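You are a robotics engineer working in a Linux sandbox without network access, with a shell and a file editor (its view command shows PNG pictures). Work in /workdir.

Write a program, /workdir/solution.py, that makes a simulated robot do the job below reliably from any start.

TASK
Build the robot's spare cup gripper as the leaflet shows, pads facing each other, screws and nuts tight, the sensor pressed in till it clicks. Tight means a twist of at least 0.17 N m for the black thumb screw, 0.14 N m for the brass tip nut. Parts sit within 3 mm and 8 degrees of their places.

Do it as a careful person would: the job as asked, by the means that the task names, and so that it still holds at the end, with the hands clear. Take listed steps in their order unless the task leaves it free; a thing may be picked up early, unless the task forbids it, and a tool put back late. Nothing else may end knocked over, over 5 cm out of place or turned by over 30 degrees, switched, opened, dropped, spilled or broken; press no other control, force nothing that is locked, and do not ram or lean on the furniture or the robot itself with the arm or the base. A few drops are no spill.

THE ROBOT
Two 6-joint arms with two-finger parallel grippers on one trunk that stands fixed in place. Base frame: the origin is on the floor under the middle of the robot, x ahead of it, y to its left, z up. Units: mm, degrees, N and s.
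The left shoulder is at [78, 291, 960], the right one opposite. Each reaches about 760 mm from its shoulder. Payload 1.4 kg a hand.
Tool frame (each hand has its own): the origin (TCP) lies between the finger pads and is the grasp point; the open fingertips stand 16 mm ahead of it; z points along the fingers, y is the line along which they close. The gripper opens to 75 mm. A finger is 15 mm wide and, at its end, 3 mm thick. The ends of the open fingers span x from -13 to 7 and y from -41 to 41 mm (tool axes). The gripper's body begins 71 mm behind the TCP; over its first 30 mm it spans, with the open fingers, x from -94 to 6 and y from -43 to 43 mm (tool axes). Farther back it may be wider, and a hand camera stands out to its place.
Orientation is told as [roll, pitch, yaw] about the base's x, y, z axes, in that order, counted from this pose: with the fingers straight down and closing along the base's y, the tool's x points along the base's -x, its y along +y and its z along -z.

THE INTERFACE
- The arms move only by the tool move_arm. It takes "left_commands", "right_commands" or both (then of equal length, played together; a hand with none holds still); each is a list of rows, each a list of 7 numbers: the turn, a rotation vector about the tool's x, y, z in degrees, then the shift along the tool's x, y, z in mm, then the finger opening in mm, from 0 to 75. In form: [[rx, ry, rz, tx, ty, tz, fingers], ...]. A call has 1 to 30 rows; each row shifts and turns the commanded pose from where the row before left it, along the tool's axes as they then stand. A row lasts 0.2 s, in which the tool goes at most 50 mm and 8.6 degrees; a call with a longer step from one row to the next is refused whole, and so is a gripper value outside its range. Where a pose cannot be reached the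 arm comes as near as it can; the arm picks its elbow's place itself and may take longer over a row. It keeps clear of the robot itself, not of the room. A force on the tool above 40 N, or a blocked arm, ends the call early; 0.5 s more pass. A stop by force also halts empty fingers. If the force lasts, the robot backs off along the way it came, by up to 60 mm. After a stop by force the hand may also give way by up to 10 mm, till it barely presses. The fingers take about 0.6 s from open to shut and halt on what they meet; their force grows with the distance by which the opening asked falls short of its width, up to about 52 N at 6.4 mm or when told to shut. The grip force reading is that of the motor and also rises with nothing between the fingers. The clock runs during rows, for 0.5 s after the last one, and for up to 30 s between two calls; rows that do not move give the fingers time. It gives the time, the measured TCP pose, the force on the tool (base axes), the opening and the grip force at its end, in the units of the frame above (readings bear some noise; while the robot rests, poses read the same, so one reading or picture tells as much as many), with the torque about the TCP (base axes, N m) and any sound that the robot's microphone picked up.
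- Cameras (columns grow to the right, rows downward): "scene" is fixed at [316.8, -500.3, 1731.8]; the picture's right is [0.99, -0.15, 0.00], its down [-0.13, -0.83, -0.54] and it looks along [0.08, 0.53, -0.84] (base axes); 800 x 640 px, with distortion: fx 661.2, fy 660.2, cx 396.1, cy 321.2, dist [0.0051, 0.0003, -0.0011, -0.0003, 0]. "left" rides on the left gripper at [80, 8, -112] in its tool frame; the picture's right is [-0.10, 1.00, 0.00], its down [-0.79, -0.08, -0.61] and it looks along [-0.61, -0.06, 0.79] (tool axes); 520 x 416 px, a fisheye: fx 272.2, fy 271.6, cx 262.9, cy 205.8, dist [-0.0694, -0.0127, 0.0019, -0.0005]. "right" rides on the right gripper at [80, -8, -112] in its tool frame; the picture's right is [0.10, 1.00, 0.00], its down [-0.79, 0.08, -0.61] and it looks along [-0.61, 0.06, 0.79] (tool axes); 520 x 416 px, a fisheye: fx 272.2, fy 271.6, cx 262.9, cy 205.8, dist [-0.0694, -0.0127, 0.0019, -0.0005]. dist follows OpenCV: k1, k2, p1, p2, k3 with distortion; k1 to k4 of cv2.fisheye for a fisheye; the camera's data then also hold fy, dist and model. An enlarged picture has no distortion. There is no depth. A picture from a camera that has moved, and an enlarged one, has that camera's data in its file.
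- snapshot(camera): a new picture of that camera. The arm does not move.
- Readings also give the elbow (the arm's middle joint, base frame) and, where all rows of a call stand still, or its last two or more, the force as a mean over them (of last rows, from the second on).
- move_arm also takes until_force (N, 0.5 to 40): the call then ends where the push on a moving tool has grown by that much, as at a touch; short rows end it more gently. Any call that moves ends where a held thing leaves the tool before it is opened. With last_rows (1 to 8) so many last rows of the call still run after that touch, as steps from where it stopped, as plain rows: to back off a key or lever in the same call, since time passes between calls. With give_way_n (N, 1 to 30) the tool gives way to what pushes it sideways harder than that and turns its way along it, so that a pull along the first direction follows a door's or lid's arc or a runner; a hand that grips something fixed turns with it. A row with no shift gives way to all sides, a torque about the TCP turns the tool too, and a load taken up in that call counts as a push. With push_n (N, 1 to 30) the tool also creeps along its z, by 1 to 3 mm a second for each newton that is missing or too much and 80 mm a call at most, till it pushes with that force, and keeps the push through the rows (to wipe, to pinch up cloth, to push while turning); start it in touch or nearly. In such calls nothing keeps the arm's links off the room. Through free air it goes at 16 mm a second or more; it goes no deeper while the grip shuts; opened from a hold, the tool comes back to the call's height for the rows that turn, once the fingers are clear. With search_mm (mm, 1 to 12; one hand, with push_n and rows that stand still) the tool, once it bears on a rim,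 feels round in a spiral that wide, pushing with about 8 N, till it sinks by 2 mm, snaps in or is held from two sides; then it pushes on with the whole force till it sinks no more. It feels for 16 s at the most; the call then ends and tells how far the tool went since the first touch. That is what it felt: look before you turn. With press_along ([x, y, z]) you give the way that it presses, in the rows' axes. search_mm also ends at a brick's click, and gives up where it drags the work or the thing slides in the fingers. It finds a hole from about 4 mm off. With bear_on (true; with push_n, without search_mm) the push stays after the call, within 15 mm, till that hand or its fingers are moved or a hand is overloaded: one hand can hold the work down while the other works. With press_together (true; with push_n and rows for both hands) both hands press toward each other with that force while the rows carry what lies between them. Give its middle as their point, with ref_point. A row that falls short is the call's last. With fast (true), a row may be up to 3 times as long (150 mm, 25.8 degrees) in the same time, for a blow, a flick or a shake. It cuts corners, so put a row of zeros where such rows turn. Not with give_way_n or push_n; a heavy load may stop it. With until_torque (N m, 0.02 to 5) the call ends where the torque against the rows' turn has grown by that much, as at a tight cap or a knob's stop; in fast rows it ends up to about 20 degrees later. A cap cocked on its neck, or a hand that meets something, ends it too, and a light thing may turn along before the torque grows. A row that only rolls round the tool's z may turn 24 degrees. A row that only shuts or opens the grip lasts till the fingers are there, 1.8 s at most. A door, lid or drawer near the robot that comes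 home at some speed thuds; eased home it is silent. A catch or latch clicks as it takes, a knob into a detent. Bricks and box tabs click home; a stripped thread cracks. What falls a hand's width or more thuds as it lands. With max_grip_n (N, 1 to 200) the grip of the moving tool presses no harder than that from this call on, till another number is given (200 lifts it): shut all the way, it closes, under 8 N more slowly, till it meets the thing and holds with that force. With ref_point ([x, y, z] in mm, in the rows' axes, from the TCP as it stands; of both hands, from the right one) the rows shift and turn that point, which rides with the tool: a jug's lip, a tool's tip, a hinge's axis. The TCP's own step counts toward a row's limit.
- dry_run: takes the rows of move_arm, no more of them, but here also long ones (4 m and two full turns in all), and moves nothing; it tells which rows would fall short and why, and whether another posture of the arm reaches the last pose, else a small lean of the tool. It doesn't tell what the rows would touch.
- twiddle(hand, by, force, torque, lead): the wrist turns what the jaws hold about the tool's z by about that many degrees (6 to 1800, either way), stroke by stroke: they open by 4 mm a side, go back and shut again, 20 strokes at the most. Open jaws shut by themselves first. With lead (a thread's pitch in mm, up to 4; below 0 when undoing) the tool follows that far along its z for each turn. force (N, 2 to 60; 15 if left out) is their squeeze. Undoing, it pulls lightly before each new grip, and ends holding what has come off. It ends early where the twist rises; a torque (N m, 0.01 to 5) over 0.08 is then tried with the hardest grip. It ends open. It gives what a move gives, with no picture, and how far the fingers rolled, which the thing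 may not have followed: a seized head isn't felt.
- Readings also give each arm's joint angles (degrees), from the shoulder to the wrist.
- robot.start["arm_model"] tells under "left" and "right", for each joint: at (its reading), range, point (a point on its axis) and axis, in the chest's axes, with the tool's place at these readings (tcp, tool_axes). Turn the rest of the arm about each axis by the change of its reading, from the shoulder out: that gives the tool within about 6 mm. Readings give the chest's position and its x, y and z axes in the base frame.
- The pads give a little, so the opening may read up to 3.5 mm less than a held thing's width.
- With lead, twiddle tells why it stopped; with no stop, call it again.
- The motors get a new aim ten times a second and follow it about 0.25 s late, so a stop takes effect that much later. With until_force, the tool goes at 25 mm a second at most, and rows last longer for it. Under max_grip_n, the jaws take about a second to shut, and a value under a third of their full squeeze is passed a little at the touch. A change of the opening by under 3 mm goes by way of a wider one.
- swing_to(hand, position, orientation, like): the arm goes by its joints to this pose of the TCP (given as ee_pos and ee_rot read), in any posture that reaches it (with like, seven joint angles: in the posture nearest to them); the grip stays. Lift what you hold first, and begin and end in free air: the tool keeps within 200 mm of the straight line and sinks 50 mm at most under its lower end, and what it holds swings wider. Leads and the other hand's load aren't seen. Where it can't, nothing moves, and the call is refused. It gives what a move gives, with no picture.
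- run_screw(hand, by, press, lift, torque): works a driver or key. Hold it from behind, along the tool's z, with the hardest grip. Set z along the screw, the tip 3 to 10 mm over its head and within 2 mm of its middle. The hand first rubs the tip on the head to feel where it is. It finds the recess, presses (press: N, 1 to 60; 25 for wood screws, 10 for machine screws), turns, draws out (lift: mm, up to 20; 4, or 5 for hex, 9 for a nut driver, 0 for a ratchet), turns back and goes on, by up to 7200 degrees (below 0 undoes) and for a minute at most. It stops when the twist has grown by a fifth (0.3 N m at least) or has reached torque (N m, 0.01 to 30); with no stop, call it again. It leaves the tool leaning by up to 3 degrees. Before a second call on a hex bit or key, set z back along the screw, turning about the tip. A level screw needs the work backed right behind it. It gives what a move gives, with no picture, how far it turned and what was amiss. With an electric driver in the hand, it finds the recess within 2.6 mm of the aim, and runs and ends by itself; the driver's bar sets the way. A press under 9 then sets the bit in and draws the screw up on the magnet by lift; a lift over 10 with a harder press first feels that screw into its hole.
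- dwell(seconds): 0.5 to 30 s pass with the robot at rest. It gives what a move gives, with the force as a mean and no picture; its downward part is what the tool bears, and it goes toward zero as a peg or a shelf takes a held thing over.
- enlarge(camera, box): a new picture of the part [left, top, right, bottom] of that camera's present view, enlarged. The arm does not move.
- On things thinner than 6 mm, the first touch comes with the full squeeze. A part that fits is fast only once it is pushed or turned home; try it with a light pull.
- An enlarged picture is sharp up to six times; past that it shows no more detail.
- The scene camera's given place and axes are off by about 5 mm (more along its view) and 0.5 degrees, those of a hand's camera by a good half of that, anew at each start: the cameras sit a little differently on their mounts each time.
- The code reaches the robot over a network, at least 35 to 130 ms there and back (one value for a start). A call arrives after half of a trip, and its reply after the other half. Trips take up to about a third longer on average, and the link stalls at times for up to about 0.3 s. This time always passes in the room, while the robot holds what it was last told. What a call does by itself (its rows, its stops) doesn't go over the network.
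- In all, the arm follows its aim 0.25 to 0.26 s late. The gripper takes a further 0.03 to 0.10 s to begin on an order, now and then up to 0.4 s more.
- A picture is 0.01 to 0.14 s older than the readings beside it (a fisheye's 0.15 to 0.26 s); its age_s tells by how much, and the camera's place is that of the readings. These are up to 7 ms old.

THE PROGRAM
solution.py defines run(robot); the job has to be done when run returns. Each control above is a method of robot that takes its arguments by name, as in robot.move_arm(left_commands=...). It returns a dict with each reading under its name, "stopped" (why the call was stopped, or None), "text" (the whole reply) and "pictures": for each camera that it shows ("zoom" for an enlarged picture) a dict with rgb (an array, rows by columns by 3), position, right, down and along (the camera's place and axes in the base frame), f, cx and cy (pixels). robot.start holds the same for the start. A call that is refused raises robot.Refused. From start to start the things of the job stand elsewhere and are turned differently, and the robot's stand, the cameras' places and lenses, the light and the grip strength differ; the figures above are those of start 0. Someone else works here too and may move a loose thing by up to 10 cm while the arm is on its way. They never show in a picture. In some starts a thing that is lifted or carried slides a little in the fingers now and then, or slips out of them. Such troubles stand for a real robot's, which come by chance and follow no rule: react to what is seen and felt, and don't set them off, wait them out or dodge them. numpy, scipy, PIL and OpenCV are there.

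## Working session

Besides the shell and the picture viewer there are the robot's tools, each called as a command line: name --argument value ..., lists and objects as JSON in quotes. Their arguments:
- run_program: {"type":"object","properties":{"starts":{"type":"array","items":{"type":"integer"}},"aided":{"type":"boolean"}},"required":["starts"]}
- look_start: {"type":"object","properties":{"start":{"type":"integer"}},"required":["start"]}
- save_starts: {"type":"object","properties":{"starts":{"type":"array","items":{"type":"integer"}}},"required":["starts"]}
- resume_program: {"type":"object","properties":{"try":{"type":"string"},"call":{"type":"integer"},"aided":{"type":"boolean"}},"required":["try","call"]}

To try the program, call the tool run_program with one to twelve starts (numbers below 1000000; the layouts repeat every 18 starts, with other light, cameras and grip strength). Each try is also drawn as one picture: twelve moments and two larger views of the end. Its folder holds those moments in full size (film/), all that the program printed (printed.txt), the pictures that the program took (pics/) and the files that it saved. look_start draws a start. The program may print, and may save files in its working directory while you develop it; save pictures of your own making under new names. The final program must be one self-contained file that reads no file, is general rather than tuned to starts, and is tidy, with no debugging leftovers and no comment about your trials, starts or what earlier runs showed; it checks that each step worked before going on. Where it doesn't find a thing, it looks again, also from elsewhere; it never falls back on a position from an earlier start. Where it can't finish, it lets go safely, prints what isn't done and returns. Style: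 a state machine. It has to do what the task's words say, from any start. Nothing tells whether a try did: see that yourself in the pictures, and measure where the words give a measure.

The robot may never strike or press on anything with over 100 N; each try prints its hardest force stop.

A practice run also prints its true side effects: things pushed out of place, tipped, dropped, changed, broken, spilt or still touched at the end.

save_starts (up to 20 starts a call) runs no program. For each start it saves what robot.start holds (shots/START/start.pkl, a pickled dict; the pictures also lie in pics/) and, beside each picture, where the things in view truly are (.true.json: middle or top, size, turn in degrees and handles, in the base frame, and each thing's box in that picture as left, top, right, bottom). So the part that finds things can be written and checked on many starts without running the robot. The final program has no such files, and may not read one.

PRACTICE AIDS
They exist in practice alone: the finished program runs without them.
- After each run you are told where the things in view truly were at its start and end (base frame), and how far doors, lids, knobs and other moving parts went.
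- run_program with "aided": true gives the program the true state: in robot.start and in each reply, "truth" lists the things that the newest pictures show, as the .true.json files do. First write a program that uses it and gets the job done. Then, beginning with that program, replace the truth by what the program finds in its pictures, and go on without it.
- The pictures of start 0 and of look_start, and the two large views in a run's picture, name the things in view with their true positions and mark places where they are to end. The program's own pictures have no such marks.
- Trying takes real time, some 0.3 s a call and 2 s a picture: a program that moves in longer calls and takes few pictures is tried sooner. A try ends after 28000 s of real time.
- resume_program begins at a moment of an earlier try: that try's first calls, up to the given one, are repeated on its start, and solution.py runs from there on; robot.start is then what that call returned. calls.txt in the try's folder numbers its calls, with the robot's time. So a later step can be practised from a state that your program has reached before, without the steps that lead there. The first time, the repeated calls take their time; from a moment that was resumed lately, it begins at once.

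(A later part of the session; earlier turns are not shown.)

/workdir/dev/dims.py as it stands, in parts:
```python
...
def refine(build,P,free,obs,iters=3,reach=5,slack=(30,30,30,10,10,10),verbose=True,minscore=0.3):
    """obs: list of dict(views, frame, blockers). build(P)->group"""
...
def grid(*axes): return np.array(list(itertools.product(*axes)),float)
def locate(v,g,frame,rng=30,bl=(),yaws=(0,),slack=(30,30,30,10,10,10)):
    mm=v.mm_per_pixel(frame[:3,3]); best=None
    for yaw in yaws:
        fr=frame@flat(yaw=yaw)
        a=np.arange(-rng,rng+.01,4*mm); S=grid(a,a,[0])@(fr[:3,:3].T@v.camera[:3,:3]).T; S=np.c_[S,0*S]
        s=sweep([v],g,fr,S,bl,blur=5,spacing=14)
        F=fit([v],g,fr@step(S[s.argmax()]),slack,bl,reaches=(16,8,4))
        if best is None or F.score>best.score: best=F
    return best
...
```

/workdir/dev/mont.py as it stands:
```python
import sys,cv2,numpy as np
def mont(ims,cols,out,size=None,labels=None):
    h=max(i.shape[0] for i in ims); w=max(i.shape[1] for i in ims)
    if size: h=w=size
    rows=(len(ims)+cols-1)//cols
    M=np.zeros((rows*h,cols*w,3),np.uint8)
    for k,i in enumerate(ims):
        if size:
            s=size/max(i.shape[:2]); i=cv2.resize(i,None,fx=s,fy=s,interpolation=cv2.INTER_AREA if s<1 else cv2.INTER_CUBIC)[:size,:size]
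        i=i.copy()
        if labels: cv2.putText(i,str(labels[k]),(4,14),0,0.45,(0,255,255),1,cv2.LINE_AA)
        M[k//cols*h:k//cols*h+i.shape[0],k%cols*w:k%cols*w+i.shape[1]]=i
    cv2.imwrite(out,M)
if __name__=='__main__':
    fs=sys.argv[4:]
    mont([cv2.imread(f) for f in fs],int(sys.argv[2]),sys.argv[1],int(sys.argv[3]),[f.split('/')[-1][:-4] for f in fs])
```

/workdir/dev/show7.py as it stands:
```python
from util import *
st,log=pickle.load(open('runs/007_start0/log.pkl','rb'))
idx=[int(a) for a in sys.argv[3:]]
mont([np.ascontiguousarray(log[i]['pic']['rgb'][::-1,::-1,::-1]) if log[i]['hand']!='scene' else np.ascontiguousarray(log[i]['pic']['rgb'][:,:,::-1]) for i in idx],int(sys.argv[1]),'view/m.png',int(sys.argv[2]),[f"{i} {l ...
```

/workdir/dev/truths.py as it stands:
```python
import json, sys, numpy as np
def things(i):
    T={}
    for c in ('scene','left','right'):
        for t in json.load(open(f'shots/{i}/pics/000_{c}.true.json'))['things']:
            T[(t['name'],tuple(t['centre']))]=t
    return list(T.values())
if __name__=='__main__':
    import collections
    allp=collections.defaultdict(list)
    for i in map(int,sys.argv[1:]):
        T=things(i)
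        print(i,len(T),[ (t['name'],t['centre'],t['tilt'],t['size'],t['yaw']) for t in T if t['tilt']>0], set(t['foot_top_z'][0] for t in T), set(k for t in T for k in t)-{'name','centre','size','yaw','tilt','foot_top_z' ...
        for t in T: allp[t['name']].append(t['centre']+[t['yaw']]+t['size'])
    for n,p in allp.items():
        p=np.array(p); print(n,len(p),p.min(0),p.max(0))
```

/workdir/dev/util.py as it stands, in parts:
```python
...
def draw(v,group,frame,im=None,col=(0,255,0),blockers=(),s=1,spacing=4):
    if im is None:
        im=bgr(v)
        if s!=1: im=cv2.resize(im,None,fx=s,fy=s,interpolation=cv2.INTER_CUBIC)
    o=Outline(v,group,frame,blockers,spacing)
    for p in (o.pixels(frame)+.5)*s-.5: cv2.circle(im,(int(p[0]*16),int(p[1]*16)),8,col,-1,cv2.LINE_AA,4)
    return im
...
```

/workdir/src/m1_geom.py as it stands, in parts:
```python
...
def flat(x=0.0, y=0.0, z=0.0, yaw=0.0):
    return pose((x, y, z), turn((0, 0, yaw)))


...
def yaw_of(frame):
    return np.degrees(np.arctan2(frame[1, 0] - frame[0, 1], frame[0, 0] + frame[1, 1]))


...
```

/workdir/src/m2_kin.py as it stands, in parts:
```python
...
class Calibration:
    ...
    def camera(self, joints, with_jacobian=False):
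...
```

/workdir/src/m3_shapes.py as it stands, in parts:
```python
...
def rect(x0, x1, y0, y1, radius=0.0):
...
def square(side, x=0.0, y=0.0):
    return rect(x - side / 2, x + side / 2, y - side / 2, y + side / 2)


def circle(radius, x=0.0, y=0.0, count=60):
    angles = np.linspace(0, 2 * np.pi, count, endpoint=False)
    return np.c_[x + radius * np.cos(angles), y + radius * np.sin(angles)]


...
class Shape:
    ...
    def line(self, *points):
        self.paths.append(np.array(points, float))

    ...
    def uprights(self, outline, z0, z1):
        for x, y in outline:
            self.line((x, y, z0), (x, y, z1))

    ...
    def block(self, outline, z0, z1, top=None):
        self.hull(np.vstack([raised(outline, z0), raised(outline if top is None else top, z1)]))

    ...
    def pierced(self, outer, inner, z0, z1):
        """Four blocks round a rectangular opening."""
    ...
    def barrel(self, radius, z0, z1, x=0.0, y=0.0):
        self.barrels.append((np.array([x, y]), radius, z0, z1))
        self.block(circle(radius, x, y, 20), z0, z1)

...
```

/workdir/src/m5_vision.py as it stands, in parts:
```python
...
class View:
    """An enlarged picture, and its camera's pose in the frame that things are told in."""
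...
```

View /workdir/view/m.png

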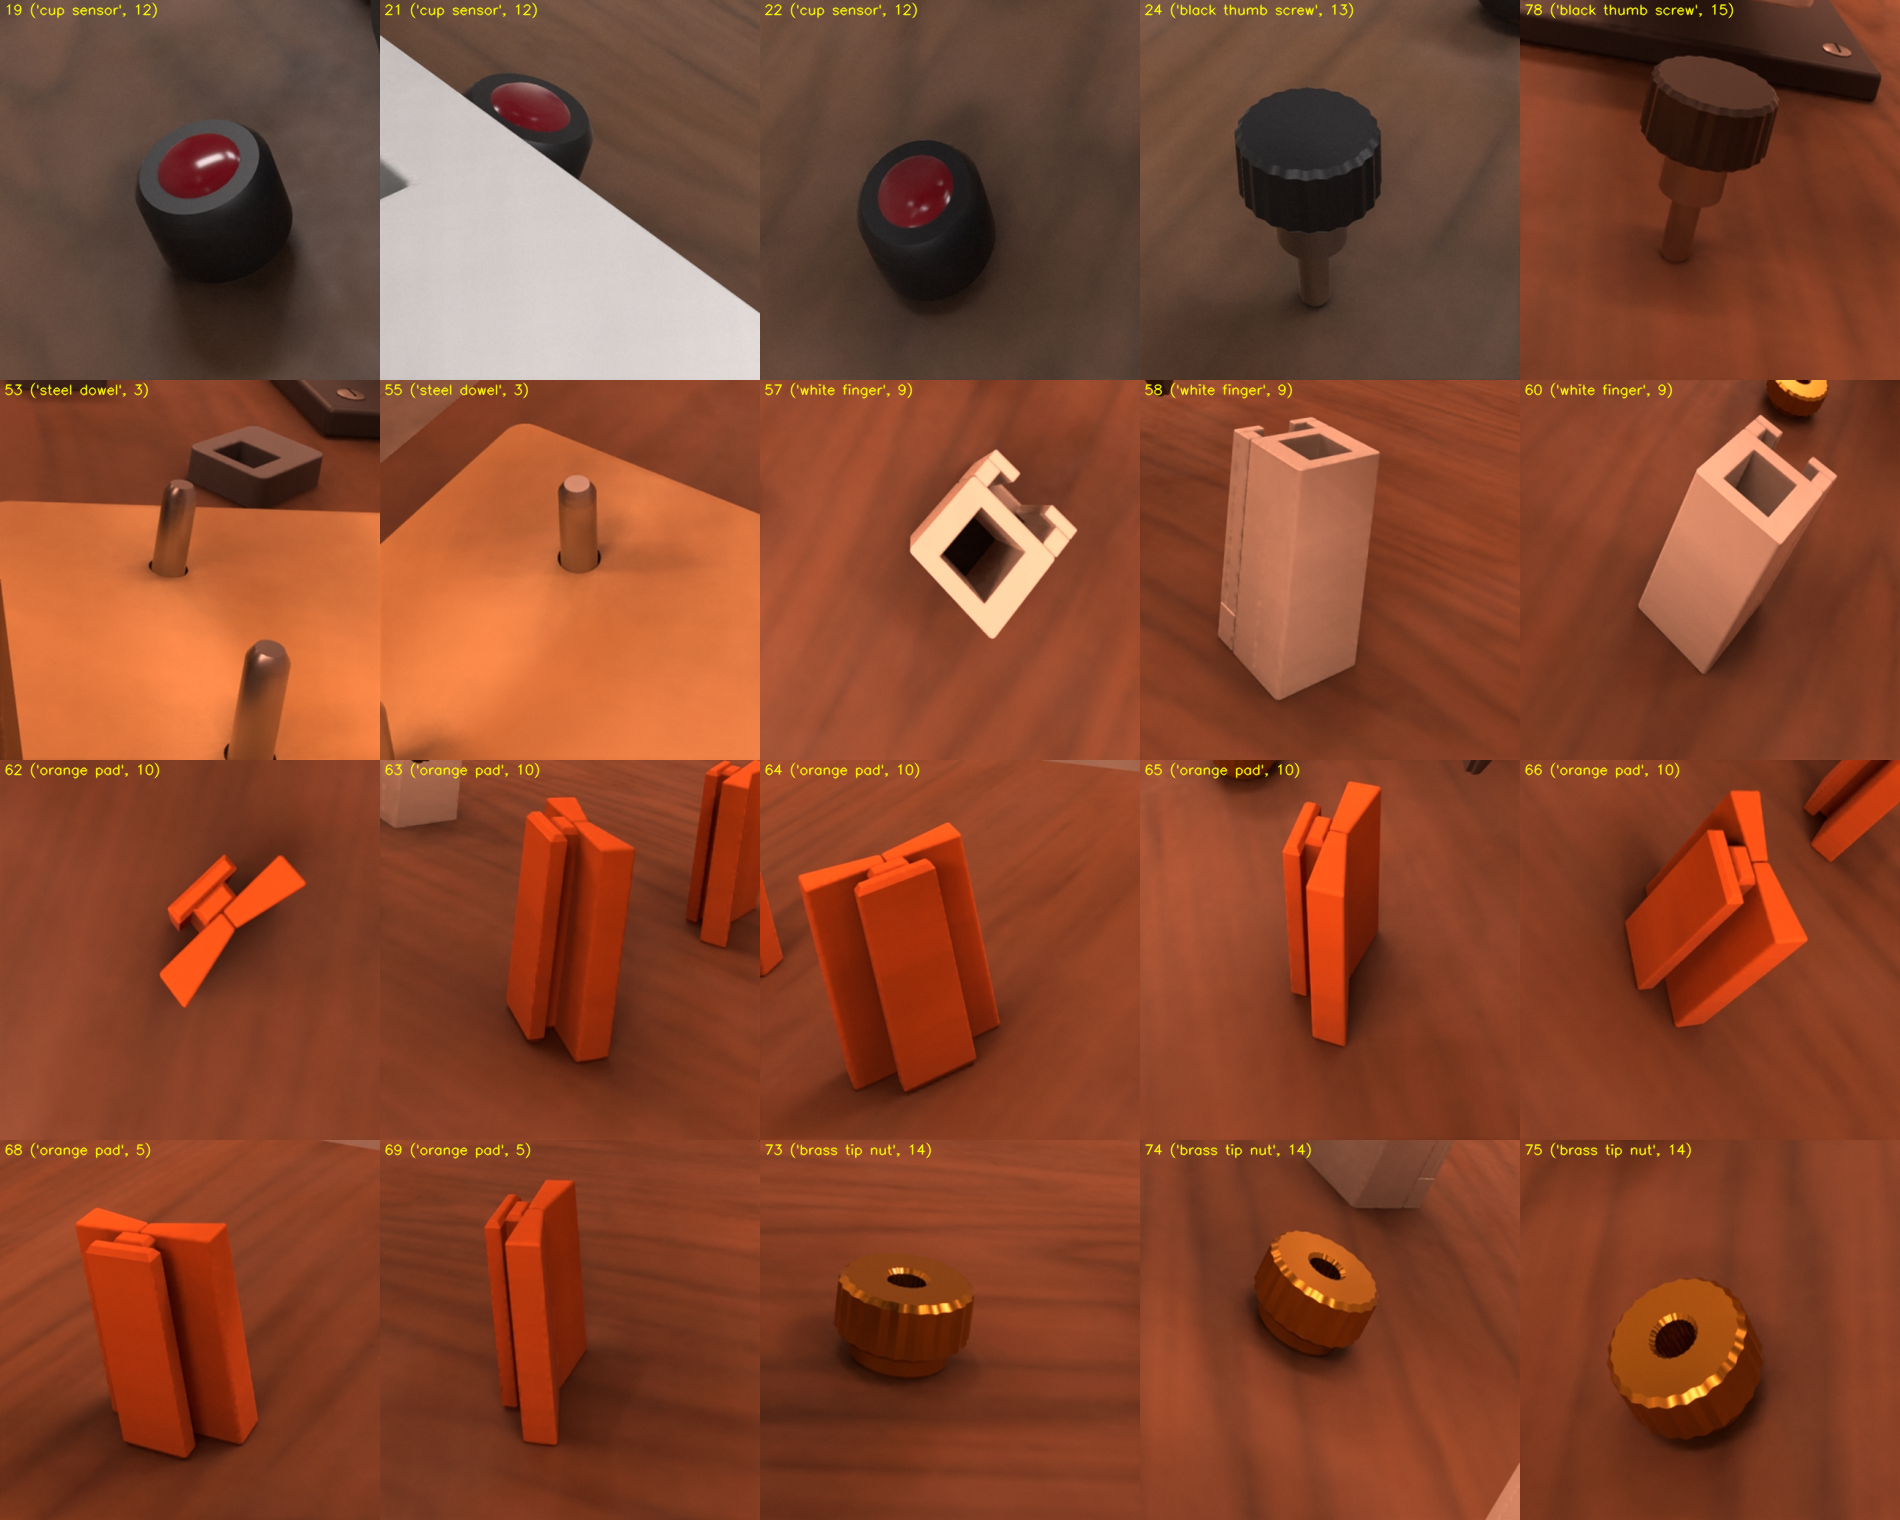

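```bash
cd /workdir && cat > dev/d_parts.py <<'E'
from dims import *
from truths import things
class D(dict):
    __getattr__=dict.__getitem__
def gear(P):
    pts=[]
    for k in range(16):
        a=k*22.5+P.ph
        for da,r in ((-P.rootw,P.root),(-P.tipw,P.tip),(P.tipw,P.tip),(P.rootw,P.root)):
            pts.append((r*np.cos(np.radians(a+da)),r*np.sin(np.radians(a+da))))
    return np.array(pts)
def pinion(P):
    P=D(P); s=Shape('pinion'); g=gear(P); h=square(P.hole)
    s.rim(g,P.h); s.rim(h,P.h); s.rim(h,0); s.pierced(circle(P.root,count=16),h,0,P.h)
    return [(s,np.eye(4))]
def rack(P):
    P=D(P); s=Shape('rack')
    s.box(rect(P.x0,P.x1,P.y0,P.y1),0,P.bh)
    s.box(rect(-P.fx,P.fx,-P.fy,P.y0),0,P.bh)
    s.box(square(P.st),P.bh,P.sh); s.rim(square(P.st2),P.sh2); s.block(square(P.st),P.sh,P.sh2,square(P.st2))
    s.box(square(P.post),P.sh2,P.ph); s.rim(square(P.pt),P.ph2); s.block(square(P.post),P.ph,P.ph2,square(P.pt))
    s.barrel(P.sr,P.ph2,P.z3); s.rim(circle(P.sr2),P.top); s.block(circle(P.sr),P.z3,P.top,circle(P.sr2))
    return [(s,np.eye(4))]
def cover(P):
    P=D(P); s=Shape('cover'); o=rect(-114,114,-P.W,P.W,P.rad)
    s.rim(o,0); s.rim(o,P.h); s.block(o,0,P.h); s.rim(circle(P.cr),P.h)
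    for g in (1,-1):
        s.rim(circle(P.sr,g*P.sx),P.h); s.rim(circle(P.dr,g*P.dx,-g*P.dy),P.h); s.rim(g*rect(P.w0,P.w1,-P.ww,P.ww),P.h)
    return [(s,np.eye(4))]
def plate(P):
    P=D(P); s=Shape('plate'); o=rect(P.x0,P.x1,-P.W,P.W,P.rad); h=square(P.hole)
    s.rim(o,0); s.rim(o,P.h); s.rim(h,P.h); s.rim(h,0); s.pierced(o,h,0,P.h)
    return [(s,np.eye(4))]
def sensor(P):
    P=D(P); s=Shape('sensor')
    s.barrel(P.r,P.z0,P.z1); s.rim(circle(P.r),P.z0); s.rim(circle(P.r2),P.z2); s.rim(circle(P.lens),P.z2); s.rim(circle(P.r),P.z1); s.block(circle(P.r,count=20),P.z1,P.z2,circle(P.r2,count=20))
    return [(s,np.eye(4))]
def screw(P):
    P=D(P); s=Shape('screw')
    s.barrel(P.r,P.z1,P.z2); s.rim(circle(P.r),P.z1); s.rim(circle(P.r2),P.top); s.block(circle(P.r,count=20),P.z2,P.top,circle(P.r2,count=20))
    s.barrel(P.cr,P.z0,P.z1); s.rim(circle(P.cr),P.z0); s.barrel(P.sr,P.zt,P.z0); s.rim(circle(P.sr),P.zt)
    return [(s,np.eye(4))]
def nut(P):
    P=D(P); s=Shape('nut')
    s.barrel(P.r,P.z1,P.z2); s.rim(circle(P.r),P.z1); s.rim(circle(P.r2),P.top); s.block(circle(P.r,count=20),P.z2,P.top,circle(P.r2,count=20))
    s.barrel(P.cr,0,P.z1); s.rim(circle(P.cr),0); s.rim(circle(P.hr),P.top); 
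    return [(s,np.eye(4))]
def dowel(P):
    P=D(P); s=Shape('dowel')
    s.barrel(P.r,P.bz,P.z1); s.rim(circle(P.r2),26);s.block(circle(P.r,count=20),P.z1,26,circle(P.r2,count=20)); s.rim(circle(P.hr),P.bz)
    return [(s,np.eye(4))]
def finger(P):
    P=D(P); s=Shape('finger'); h=square(P.hole)
    half=[(P.x0,P.W),(P.x3,P.W),(P.x3,P.neck),(P.x2,P.neck),(P.x2,P.slot),(P.x1,P.slot)]
    o=np.array(half+[(x,-y) for x,y in half[::-1]])
    s.rim(o,P.h); s.rim(h,P.h); s.rim(rect(P.x0,P.x3,-P.W,P.W),0); s.uprights(rect(P.x0,P.x3,-P.W,P.W),0,P.h)
    s.line((P.x3,P.neck,P.h),(P.x3,P.neck,P.fl),(P.x3,-P.neck,P.fl),(P.x3,-P.neck,P.h))
    s.pierced(rect(P.x0,P.x1,-P.W,P.W),h,0,P.h); s.block(rect(P.x1,P.x3,-P.W,P.W),0,P.fl)
    for g in (1,-1): s.block(rect(P.x1,P.x3,g*P.slot,g*P.W),0,P.h); s.block(rect(P.x2,P.x3,g*P.neck,g*P.W),0,P.h)
    return [(s,np.eye(4))]
def pad(P):
    P=D(P); s=Shape('pad')
    o=np.array([(0,P.W),(P.x1,P.W),(P.xv,0),(P.x1,-P.W),(0,-P.W)])
    s.rim(o,0); s.rim(o,P.h); s.uprights(o,0,P.h)
    for g in (1,-1): s.block(np.array([(0,0),(0,g*P.W),(P.x1,g*P.W),(P.xv,0)]),0,P.h)
    s.box(rect(P.r0,P.r1,-P.rw,P.rw),P.rb,P.rt); s.box(rect(P.r1,0,-P.nw,P.nw),P.rb,P.rt)
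    return [(s,np.eye(4))]
M={
'pinion':(pinion,dict(root=7.9,tip=9.5,rootw=7,tipw=3,ph=11.25,hole=6.4,h=9),[0,1,3,4],0,(0,0),['h'],np.arange(0,90,5.6)),
'rack':(rack,dict(x0=-8,x1=85,y0=10.5,y1=19,bh=9,fx=8,fy=8.5,st=15.5,sh=15,st2=13,sh2=17,post=12,ph=79,pt=10,ph2=81,sr=3,z3=90.5,sr2=1.8,top=93),[8,9,10,11,12],2,(38.5,5.5),['top'],(0,180)),
'cover':(cover,dict(W=28,rad=8,h=6,cr=4.5,sr=3.5,sx=102,dr=3.5,dx=86,dy=17,w0=42,w1=74,ww=8.7),[5,6,7],1,(0,0),[],(0,)),
'plate':(plate,dict(x0=-11,x1=19,W=12,rad=3,hole=13,h=9),[13,14,15,16,17],6,(4,0),['W'],(0,180)),
'sensor':(sensor,dict(r=11,z0=5,z1=17,r2=9.5,z2=19,lens=6.5),[18,19,22],12,(0,0),['r','z2'],(0,)),
'screw':(screw,dict(r=11.8,z1=25,z2=35,r2=11,top=36,cr=6,z0=15,sr=3,zt=1.5),[23,24,25,26,27],13,(0,0),['top','r'],(0,)),
'screw2':(screw,dict(r=11.8,z1=25,z2=35,r2=11,top=36,cr=6,z0=15,sr=3,zt=1.5),[77,78,79,80,81],15,(0,0),['top','r'],(0,)),
'nut':(nut,dict(r=10.8,z1=4.5,z2=13,r2=10,top=14,cr=7,hr=3.8),[72,73,74,75,76],14,(0,0),['r'],(0,)),
'dowel':(dowel,dict(r=3,z1=24,r2=1.9,bz=10,hr=3.4),[52,53,54,55,56],3,(0,0),['r'],(0,)),
'finger':(finger,dict(x0=-10.5,x1=9.5,x2=14,x3=16.5,W=12,neck=4.5,slot=8.5,hole=13,h=56,fl=11),[57,58,59,60,61],9,(3,0),['h'],(0,180)),
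'pad':(pad,dict(W=16,x1=7,xv=3,h=45,r0=-7.5,r1=-4.3,rw=7.7,nw=3.5,rb=1,rt=44),[62,63,64,65,66],10,(0,0),['h'],(0,180)),
'pad2':(pad,dict(W=16,x1=7,xv=3,h=45,r0=-7.5,r1=-4.3,rw=7.7,nw=3.5,rb=1,rt=44),[67,68,69,70,71],5,(0,0),['h'],(0,180)),
}
if __name__=='__main__':
    st,log=pickle.load(open('runs/007_start0/log.pkl','rb')); T=things(0); ims=[]
    for n in sys.argv[1:]:
        build,P,idx,ti,c,fixed,yaws=M[n]; t=T[ti]; obs=[]
        for i in idx:
            e=log[i]; v=View(e['pic'],e['cam']); best=None
            for yaw in yaws:
                fr=flat(t['centre'][0],t['centre'][1]+8,t['foot_top_z'][0],t['yaw']+yaw)@flat(-c[0],-c[1])
                F=locate(v,build(P),fr,12,slack=(6,6,3,1,1,4))
                if best is None or F.score>best.score: best=F
            obs.append(dict(views=[v],frame=best.frame,slack=(6,6,6,1,1,4),anchor=best.frame))
            print(n,i,round(best.score,2),best.frame[:3,3],round(yaw_of(best.frame),1),t['yaw'])
        free=[k for k in P if k not in fixed]
        P=refine(build,P,free,obs,reach=10,minscore=.25,verbose=False); P=refine(build,P,free,obs,reach=4,iters=4)
        for o in sorted(obs,key=lambda o:-o['score'])[:3]: ims.append(draw(o['views'][0],build(P),o['frame'],s=1.25)[::-1,::-1])
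    mont(ims,3,'view/m.png')
E
OMP_NUM_THREADS=1 python dev/d_parts.py pinion rack cover
```

```text
pinion 0 0.42 [575.68 396.49 753.11] 170.4 159.0
pinion 1 0.49 [568.88 401.65 747.17] -122.0 159.0
pinion 3 0.46 [578.43 392.   751.8 ] 170.7 159.0
pinion 4 0.44 [569.68 398.3  749.54] 170.7 159.0
score 0.84 root=7.73(0.08) tip=9.13(0.09) rootw=8.88(0.16) tipw=2.98(0.11) ph=22.25(0.37) hole=5.83(0.06)
rack 8 0.55 [541.5  341.78 736.6 ] 176.9 -5.0
rack 9 0.51 [539.69 341.42 737.67] 177.2 -5.0
rack 10 0.51 [536.33 339.   748.77] 176.1 -5.0
rack 11 0.56 [540.11 339.2  735.81] 175.2 -5.0
rack 12 0.66 [540.15 342.53 738.96] 176.3 -5.0
score 0.64 x0=-10.92(0.12) x1=80.90(0.30) y0=9.63(0.06) y1=18.54(0.08) bh=9.74(0.09) fx=9.93(0.08) fy=9.19(0.09) st=15.77(0.10) sh=17.09(0.14) st2=13.57(0.13) sh2=18.44(0.13) post=11.68(0.06) ph=79.58(0.16) pt=10.37(0.13) ph2=81.04(0.15) sr=2.22(0.06) z3=90.50(1.41) sr2=2.11(0.11)
cover 5 0.8 [373.89 424.63 752.36] -107.5 -108.0
cover 6 0.82 [374.5  427.79 752.13] -107.4 -108.0
cover 7 0.7 [374.27 426.82 751.37] -107.4 -108.0
score 0.83 W=28.01(0.05) rad=8.37(0.23) h=5.62(0.06) cr=5.02(0.12) sr=3.43(0.10) sx=101.97(0.14) dr=3.24(0.12) dx=85.96(0.19) dy=16.98(0.17) w0=42.07(0.13) w1=73.92(0.12) ww=8.38(0.06)
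```

View /workdir/view/m.png

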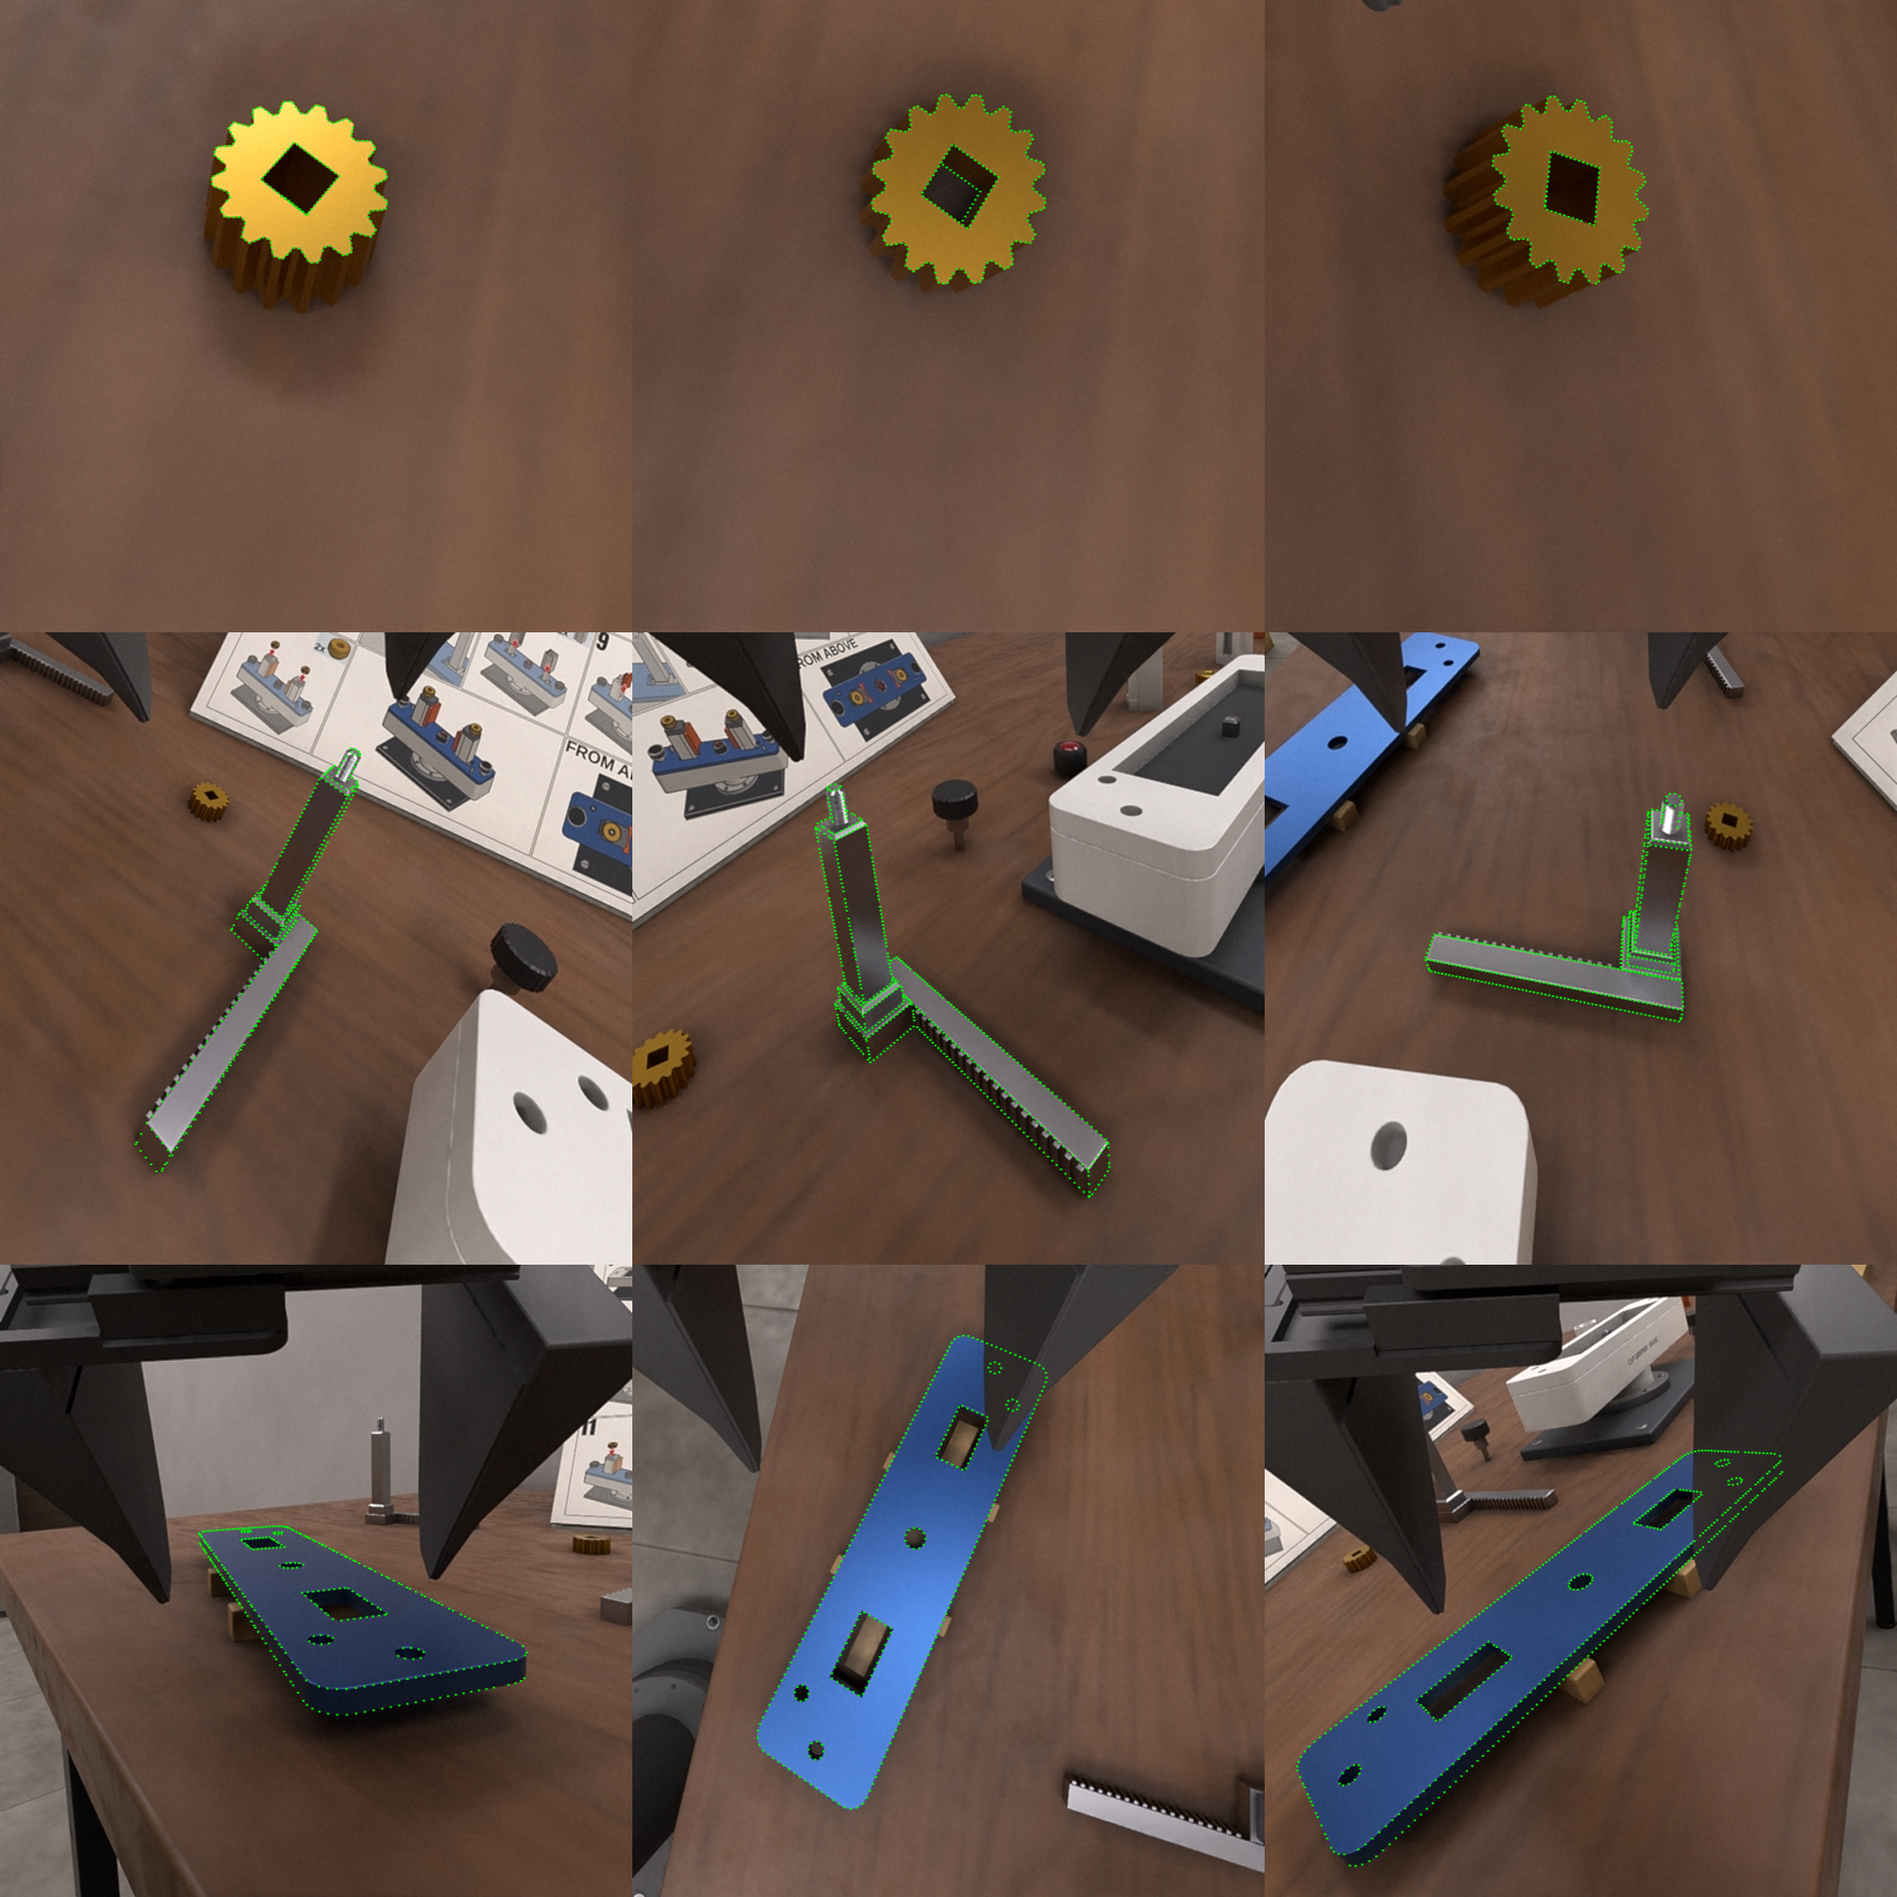

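```bash
cd /workdir && python - <<'E'
import re
s=open('dev/d_parts.py').read()
s=s.replace("dict(root=7.9,tip=9.5,rootw=7,tipw=3,ph=11.25,hole=6.4,h=9),[0,1,3,4],0,(0,0),['h'],np.arange(0,90,5.6)","dict(root=8,tip=9.5,rootw=8.8,tipw=3,ph=0,hole=6.1,h=9),[0,1,3,4],0,(0,0),['h'],(0,)")
s=s.replace("t['centre'][0],t['centre'][1]+8","t['centre'][0]-3,t['centre'][1]+9").replace("slack=(6,6,3,1,1,4)","slack=(6,6,.2,.2,.2,4)").replace("slack=(6,6,6,1,1,4)","slack=(6,6,.3,.2,.2,4)")
open('dev/d_parts.py','w').write(s)
s=open('dev/dims.py').read()
s=s.replace("S=grid(a,a,[0])@(fr[:3,:3].T@v.camera[:3,:3]).T;","S=grid(a,a,[0])@((fr[:3,:3].T@v.camera[:3,:3]).T if slack[2]>1 else np.eye(3));")
open('dev/dims.py','w').write(s)
E
OMP_NUM_THREADS=1 python dev/d_parts.py pinion plate sensor screw screw2 nut dowel finger pad pad2 | grep -v "^\(pinion\|screw\|sensor\|nut\|dowel\)"; python - <<'E'
import cv2,numpy as np
m=cv2.imread('view/m.png'); n=m.shape[0]//650
t=[m[i*650:(i+1)*650,j*650:(j+1)*650] for i in range(1,n) for j in range(2)]
import sys; sys.path.insert(0,'dev')
from mont import mont
mont([t[i] for i in (0,2,4,6,8,10,12,13,14,15,16,17)],4,'view/m2.png',480)
E
```

```text
score 0.82 root=8.65(0.02) tip=10.23(0.02) rootw=8.90(0.16) tipw=2.98(0.11) ph=-0.09(0.31) hole=6.52(0.02)
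plate 13 0.54 [336.37 116.64 739.73] 7.3 -174.0
plate 14 0.71 [335.99 115.89 739.16] 6.7 -174.0
plate 15 0.72 [336.97 115.32 739.93] 7.2 -174.0
plate 16 0.54 [336.92 114.44 739.62] 7.1 -174.0
plate 17 0.71 [337.62 115.84 739.18] 7.4 -174.0
score 0.81 x0=-9.98(0.01) x1=20.01(0.02) rad=2.98(0.04) hole=13.04(0.01) h=9.00(0.02)
score 0.73 z0=4.90(0.04) z1=16.73(0.03) r2=9.56(0.01) lens=6.55(0.01)
score 0.50 z1=25.12(0.03) z2=35.00(1.41) r2=10.77(0.02) cr=5.93(0.02) z0=14.10(0.05) sr=2.58(0.02) zt=0.99(0.07)
score 0.56 z1=25.06(0.03) z2=35.00(1.41) r2=10.74(0.01) cr=5.92(0.02) z0=14.24(0.04) sr=2.67(0.01) zt=0.49(0.06)
score 0.48 z1=4.13(0.04) z2=13.00(1.41) r2=10.30(0.01) top=13.57(0.04) cr=8.24(0.04) hr=3.96(0.01)
score 0.79 z1=24.00(1.41) r2=1.99(0.01) bz=10.14(0.04) hr=3.53(0.01)
finger 57 0.73 [ 580.63 -178.37  740.07] 78.0 -102.0
finger 58 0.61 [ 579.57 -175.5   739.48] 79.7 -102.0
finger 59 0.76 [ 580.95 -177.49  740.15] 78.5 -102.0
finger 60 0.72 [ 580.06 -178.79  739.86] 77.9 -102.0
finger 61 0.71 [ 580.45 -177.53  739.71] 79.0 -102.0
score 0.82 x0=-9.88(0.02) x1=9.93(0.02) x2=14.49(0.03) x3=17.02(0.02) W=11.81(0.01) neck=4.57(0.02) slot=8.02(0.03) hole=12.65(0.02) fl=11.51(0.15)
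pad 62 0.54 [ 518.98 -297.31  739.87] -28.7 151.0
pad 63 0.58 [ 519.95 -296.78  739.55] -28.5 151.0
pad 64 0.52 [ 518.99 -295.76  739.8 ] -29.0 151.0
pad 65 0.61 [ 519.38 -298.2   740.04] -28.5 151.0
pad 66 0.57 [ 519.97 -298.64  739.7 ] -28.9 151.0
score 0.74 W=15.82(0.02) x1=7.34(0.02) xv=3.92(0.02) r0=-7.31(0.02) r1=-3.76(0.01) rw=7.57(0.01) nw=4.05(0.02) rb=0.68(0.04) rt=44.04(0.02)
pad2 67 0.47 [ 594.12 -295.77  739.94] -77.3 102.0
pad2 68 0.58 [ 594.65 -298.53  739.8 ] -77.8 102.0
pad2 69 0.56 [ 595.01 -294.68  740.32] -77.3 102.0
pad2 70 0.67 [ 594.18 -295.41  739.79] -77.0 102.0
pad2 71 0.53 [ 593.57 -297.06  739.94] -75.0 102.0
score 0.71 W=15.89(0.02) x1=7.33(0.02) xv=3.92(0.02) r0=-7.40(0.02) r1=-3.84(0.01) rw=7.57(0.01) nw=4.04(0.02) rb=0.81(0.04) rt=44.46(0.02)
```

View /workdir/view/m2.png

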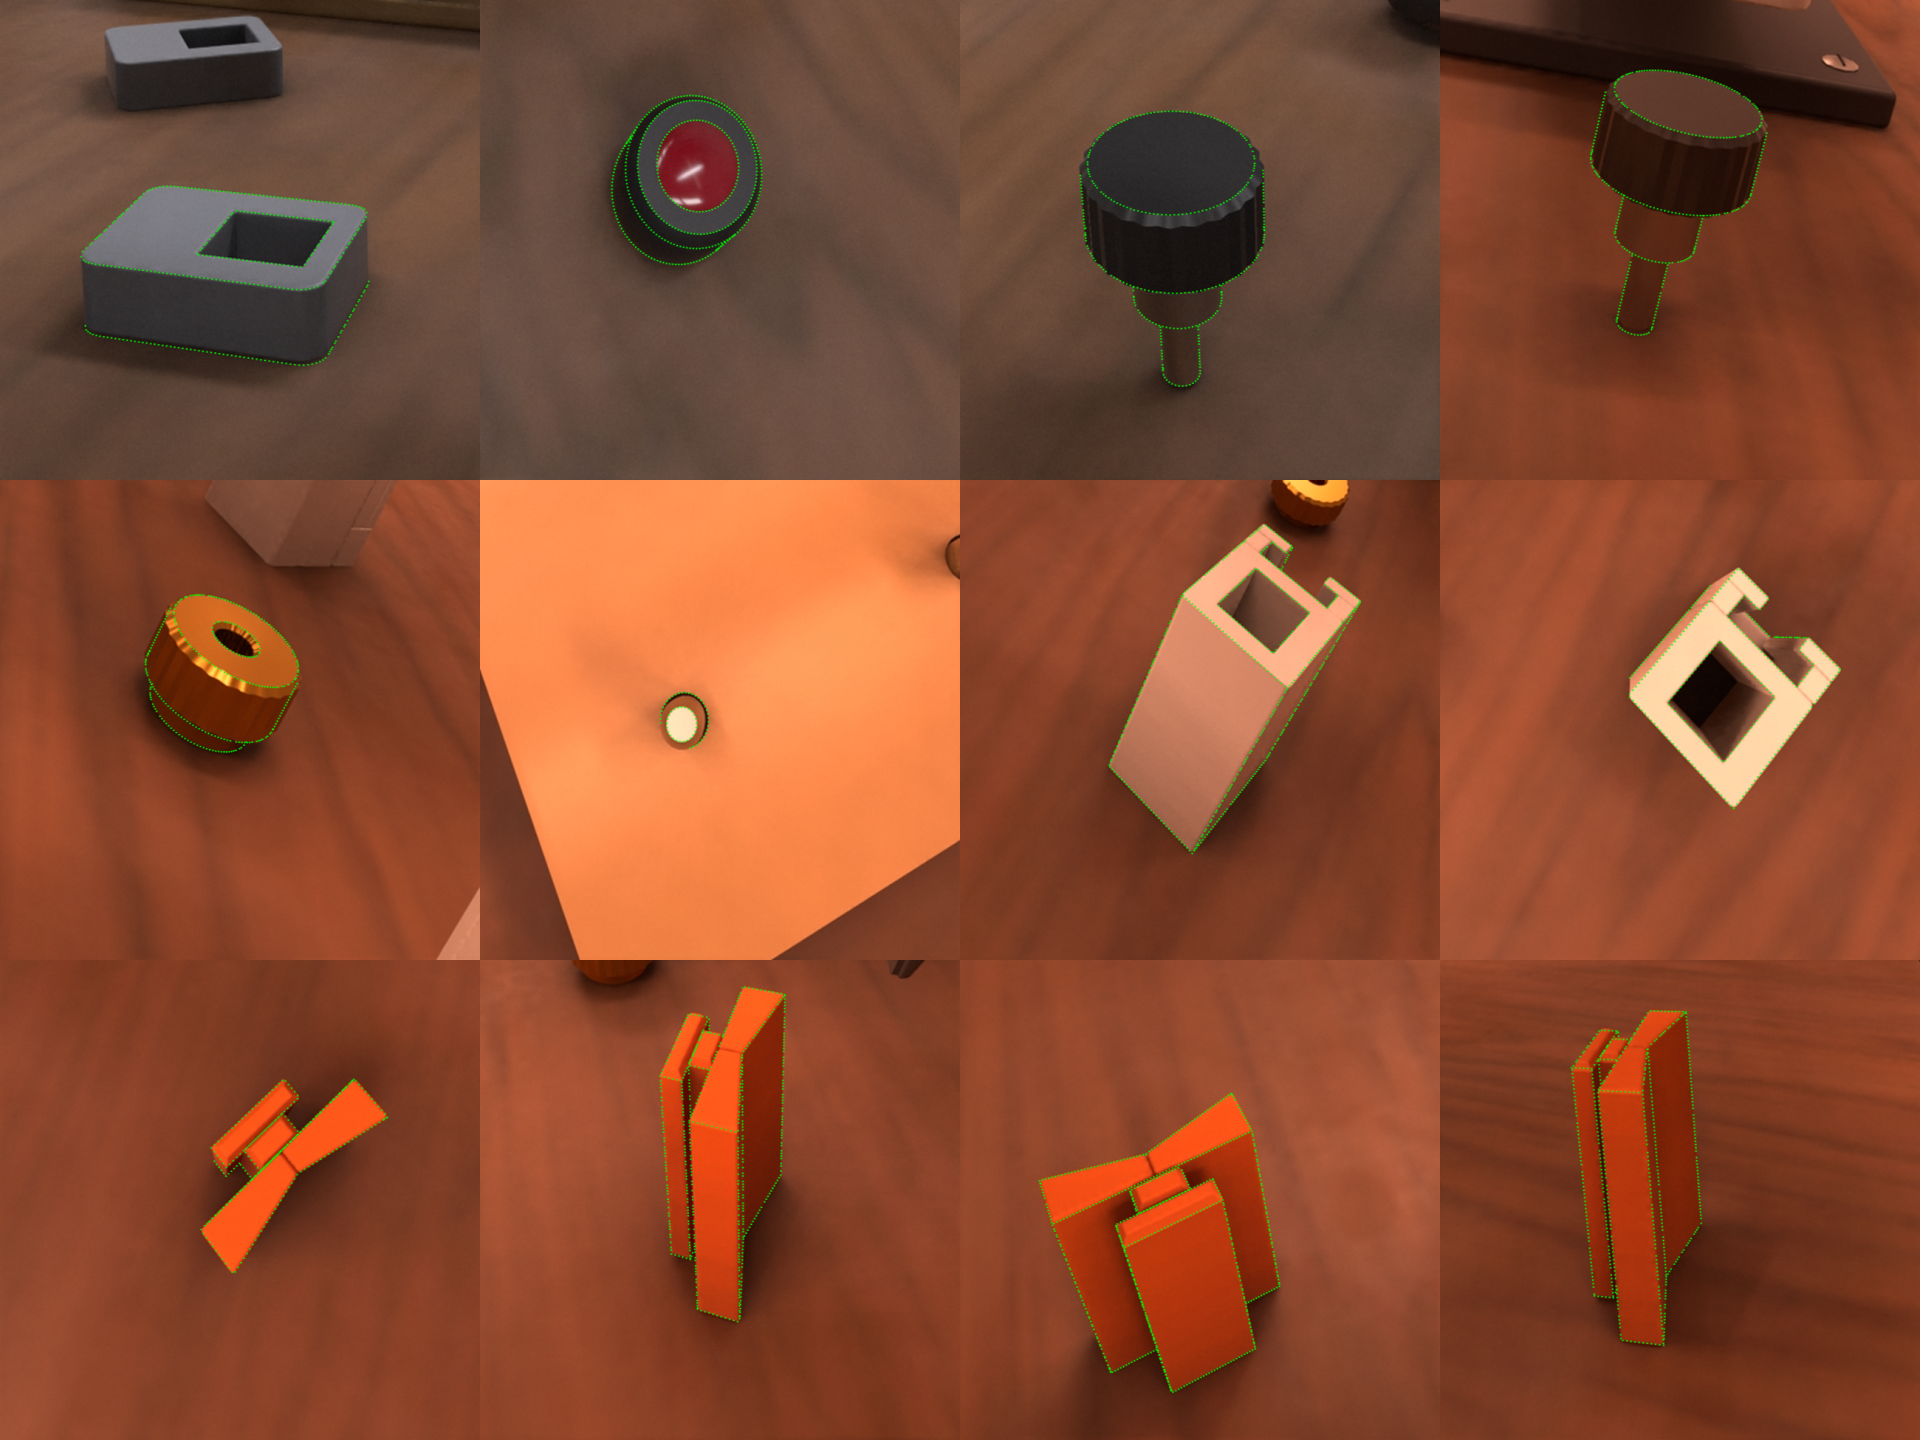

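```bash
cd /workdir && python dev/show7.py 4 480 33 35 36 38 39 37 41 43 45 47 49 51; python - <<'E'
import sys; sys.path.insert(0,'dev')
from util import *
st,log=pickle.load(open('runs/007_start0/log.pkl','rb'))
for i in list(range(33,52))+list(range(82,89)):
    e=log[i]; h=e['hand']
    print(i,e['tag'],round(e['pic']['f']),e.get('box'), e['read'].get(h+'_opening') if 'read' in e else None, list(e.keys()) if i in(33,41) else '')
E
```

```text
33 fing 547 [147, 156, 382, 253] 75.1 ['hand', 'tag', 'pic', 'box', 'cmd', 'read']
34 fingw 248 [78, 155, 462, 328] 75.1 
35 fing 718 [171, 157, 356, 252] 49.9 
36 fing 1067 [198, 159, 326, 251] 24.1 
37 fingw 389 [125, 157, 408, 336] 24.1 
38 fing 1438 [214, 160, 310, 251] 9.9 
39 fing 1534 [218, 160, 305, 250] 0.0 
40 grip 1810 None None 
41 grip 5162 None None ['hand', 'tag', 'tool', 'pic']
42 grip 1787 None None 
43 grip 5102 None None 
44 grip 1788 None None 
45 grip 5162 None None 
46 grip 1819 None None 
47 grip 5167 None None 
48 grip 1850 None None 
49 grip 5293 None None 
50 grip 1866 None None 
51 grip 5224 None None 
82 fing 552 [147, 155, 380, 249] 75.1 
83 fingw 254 [66, 154, 448, 323] 75.1 
84 fing 726 [173, 156, 356, 249] 49.9 
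85 fing 1084 [203, 157, 329, 248] 24.1 
86 fingw 399 [122, 155, 402, 331] 24.1 
87 fing 1453 [219, 158, 314, 247] 9.9 
88 fing 1551 [223, 158, 310, 247] 0.0 
```

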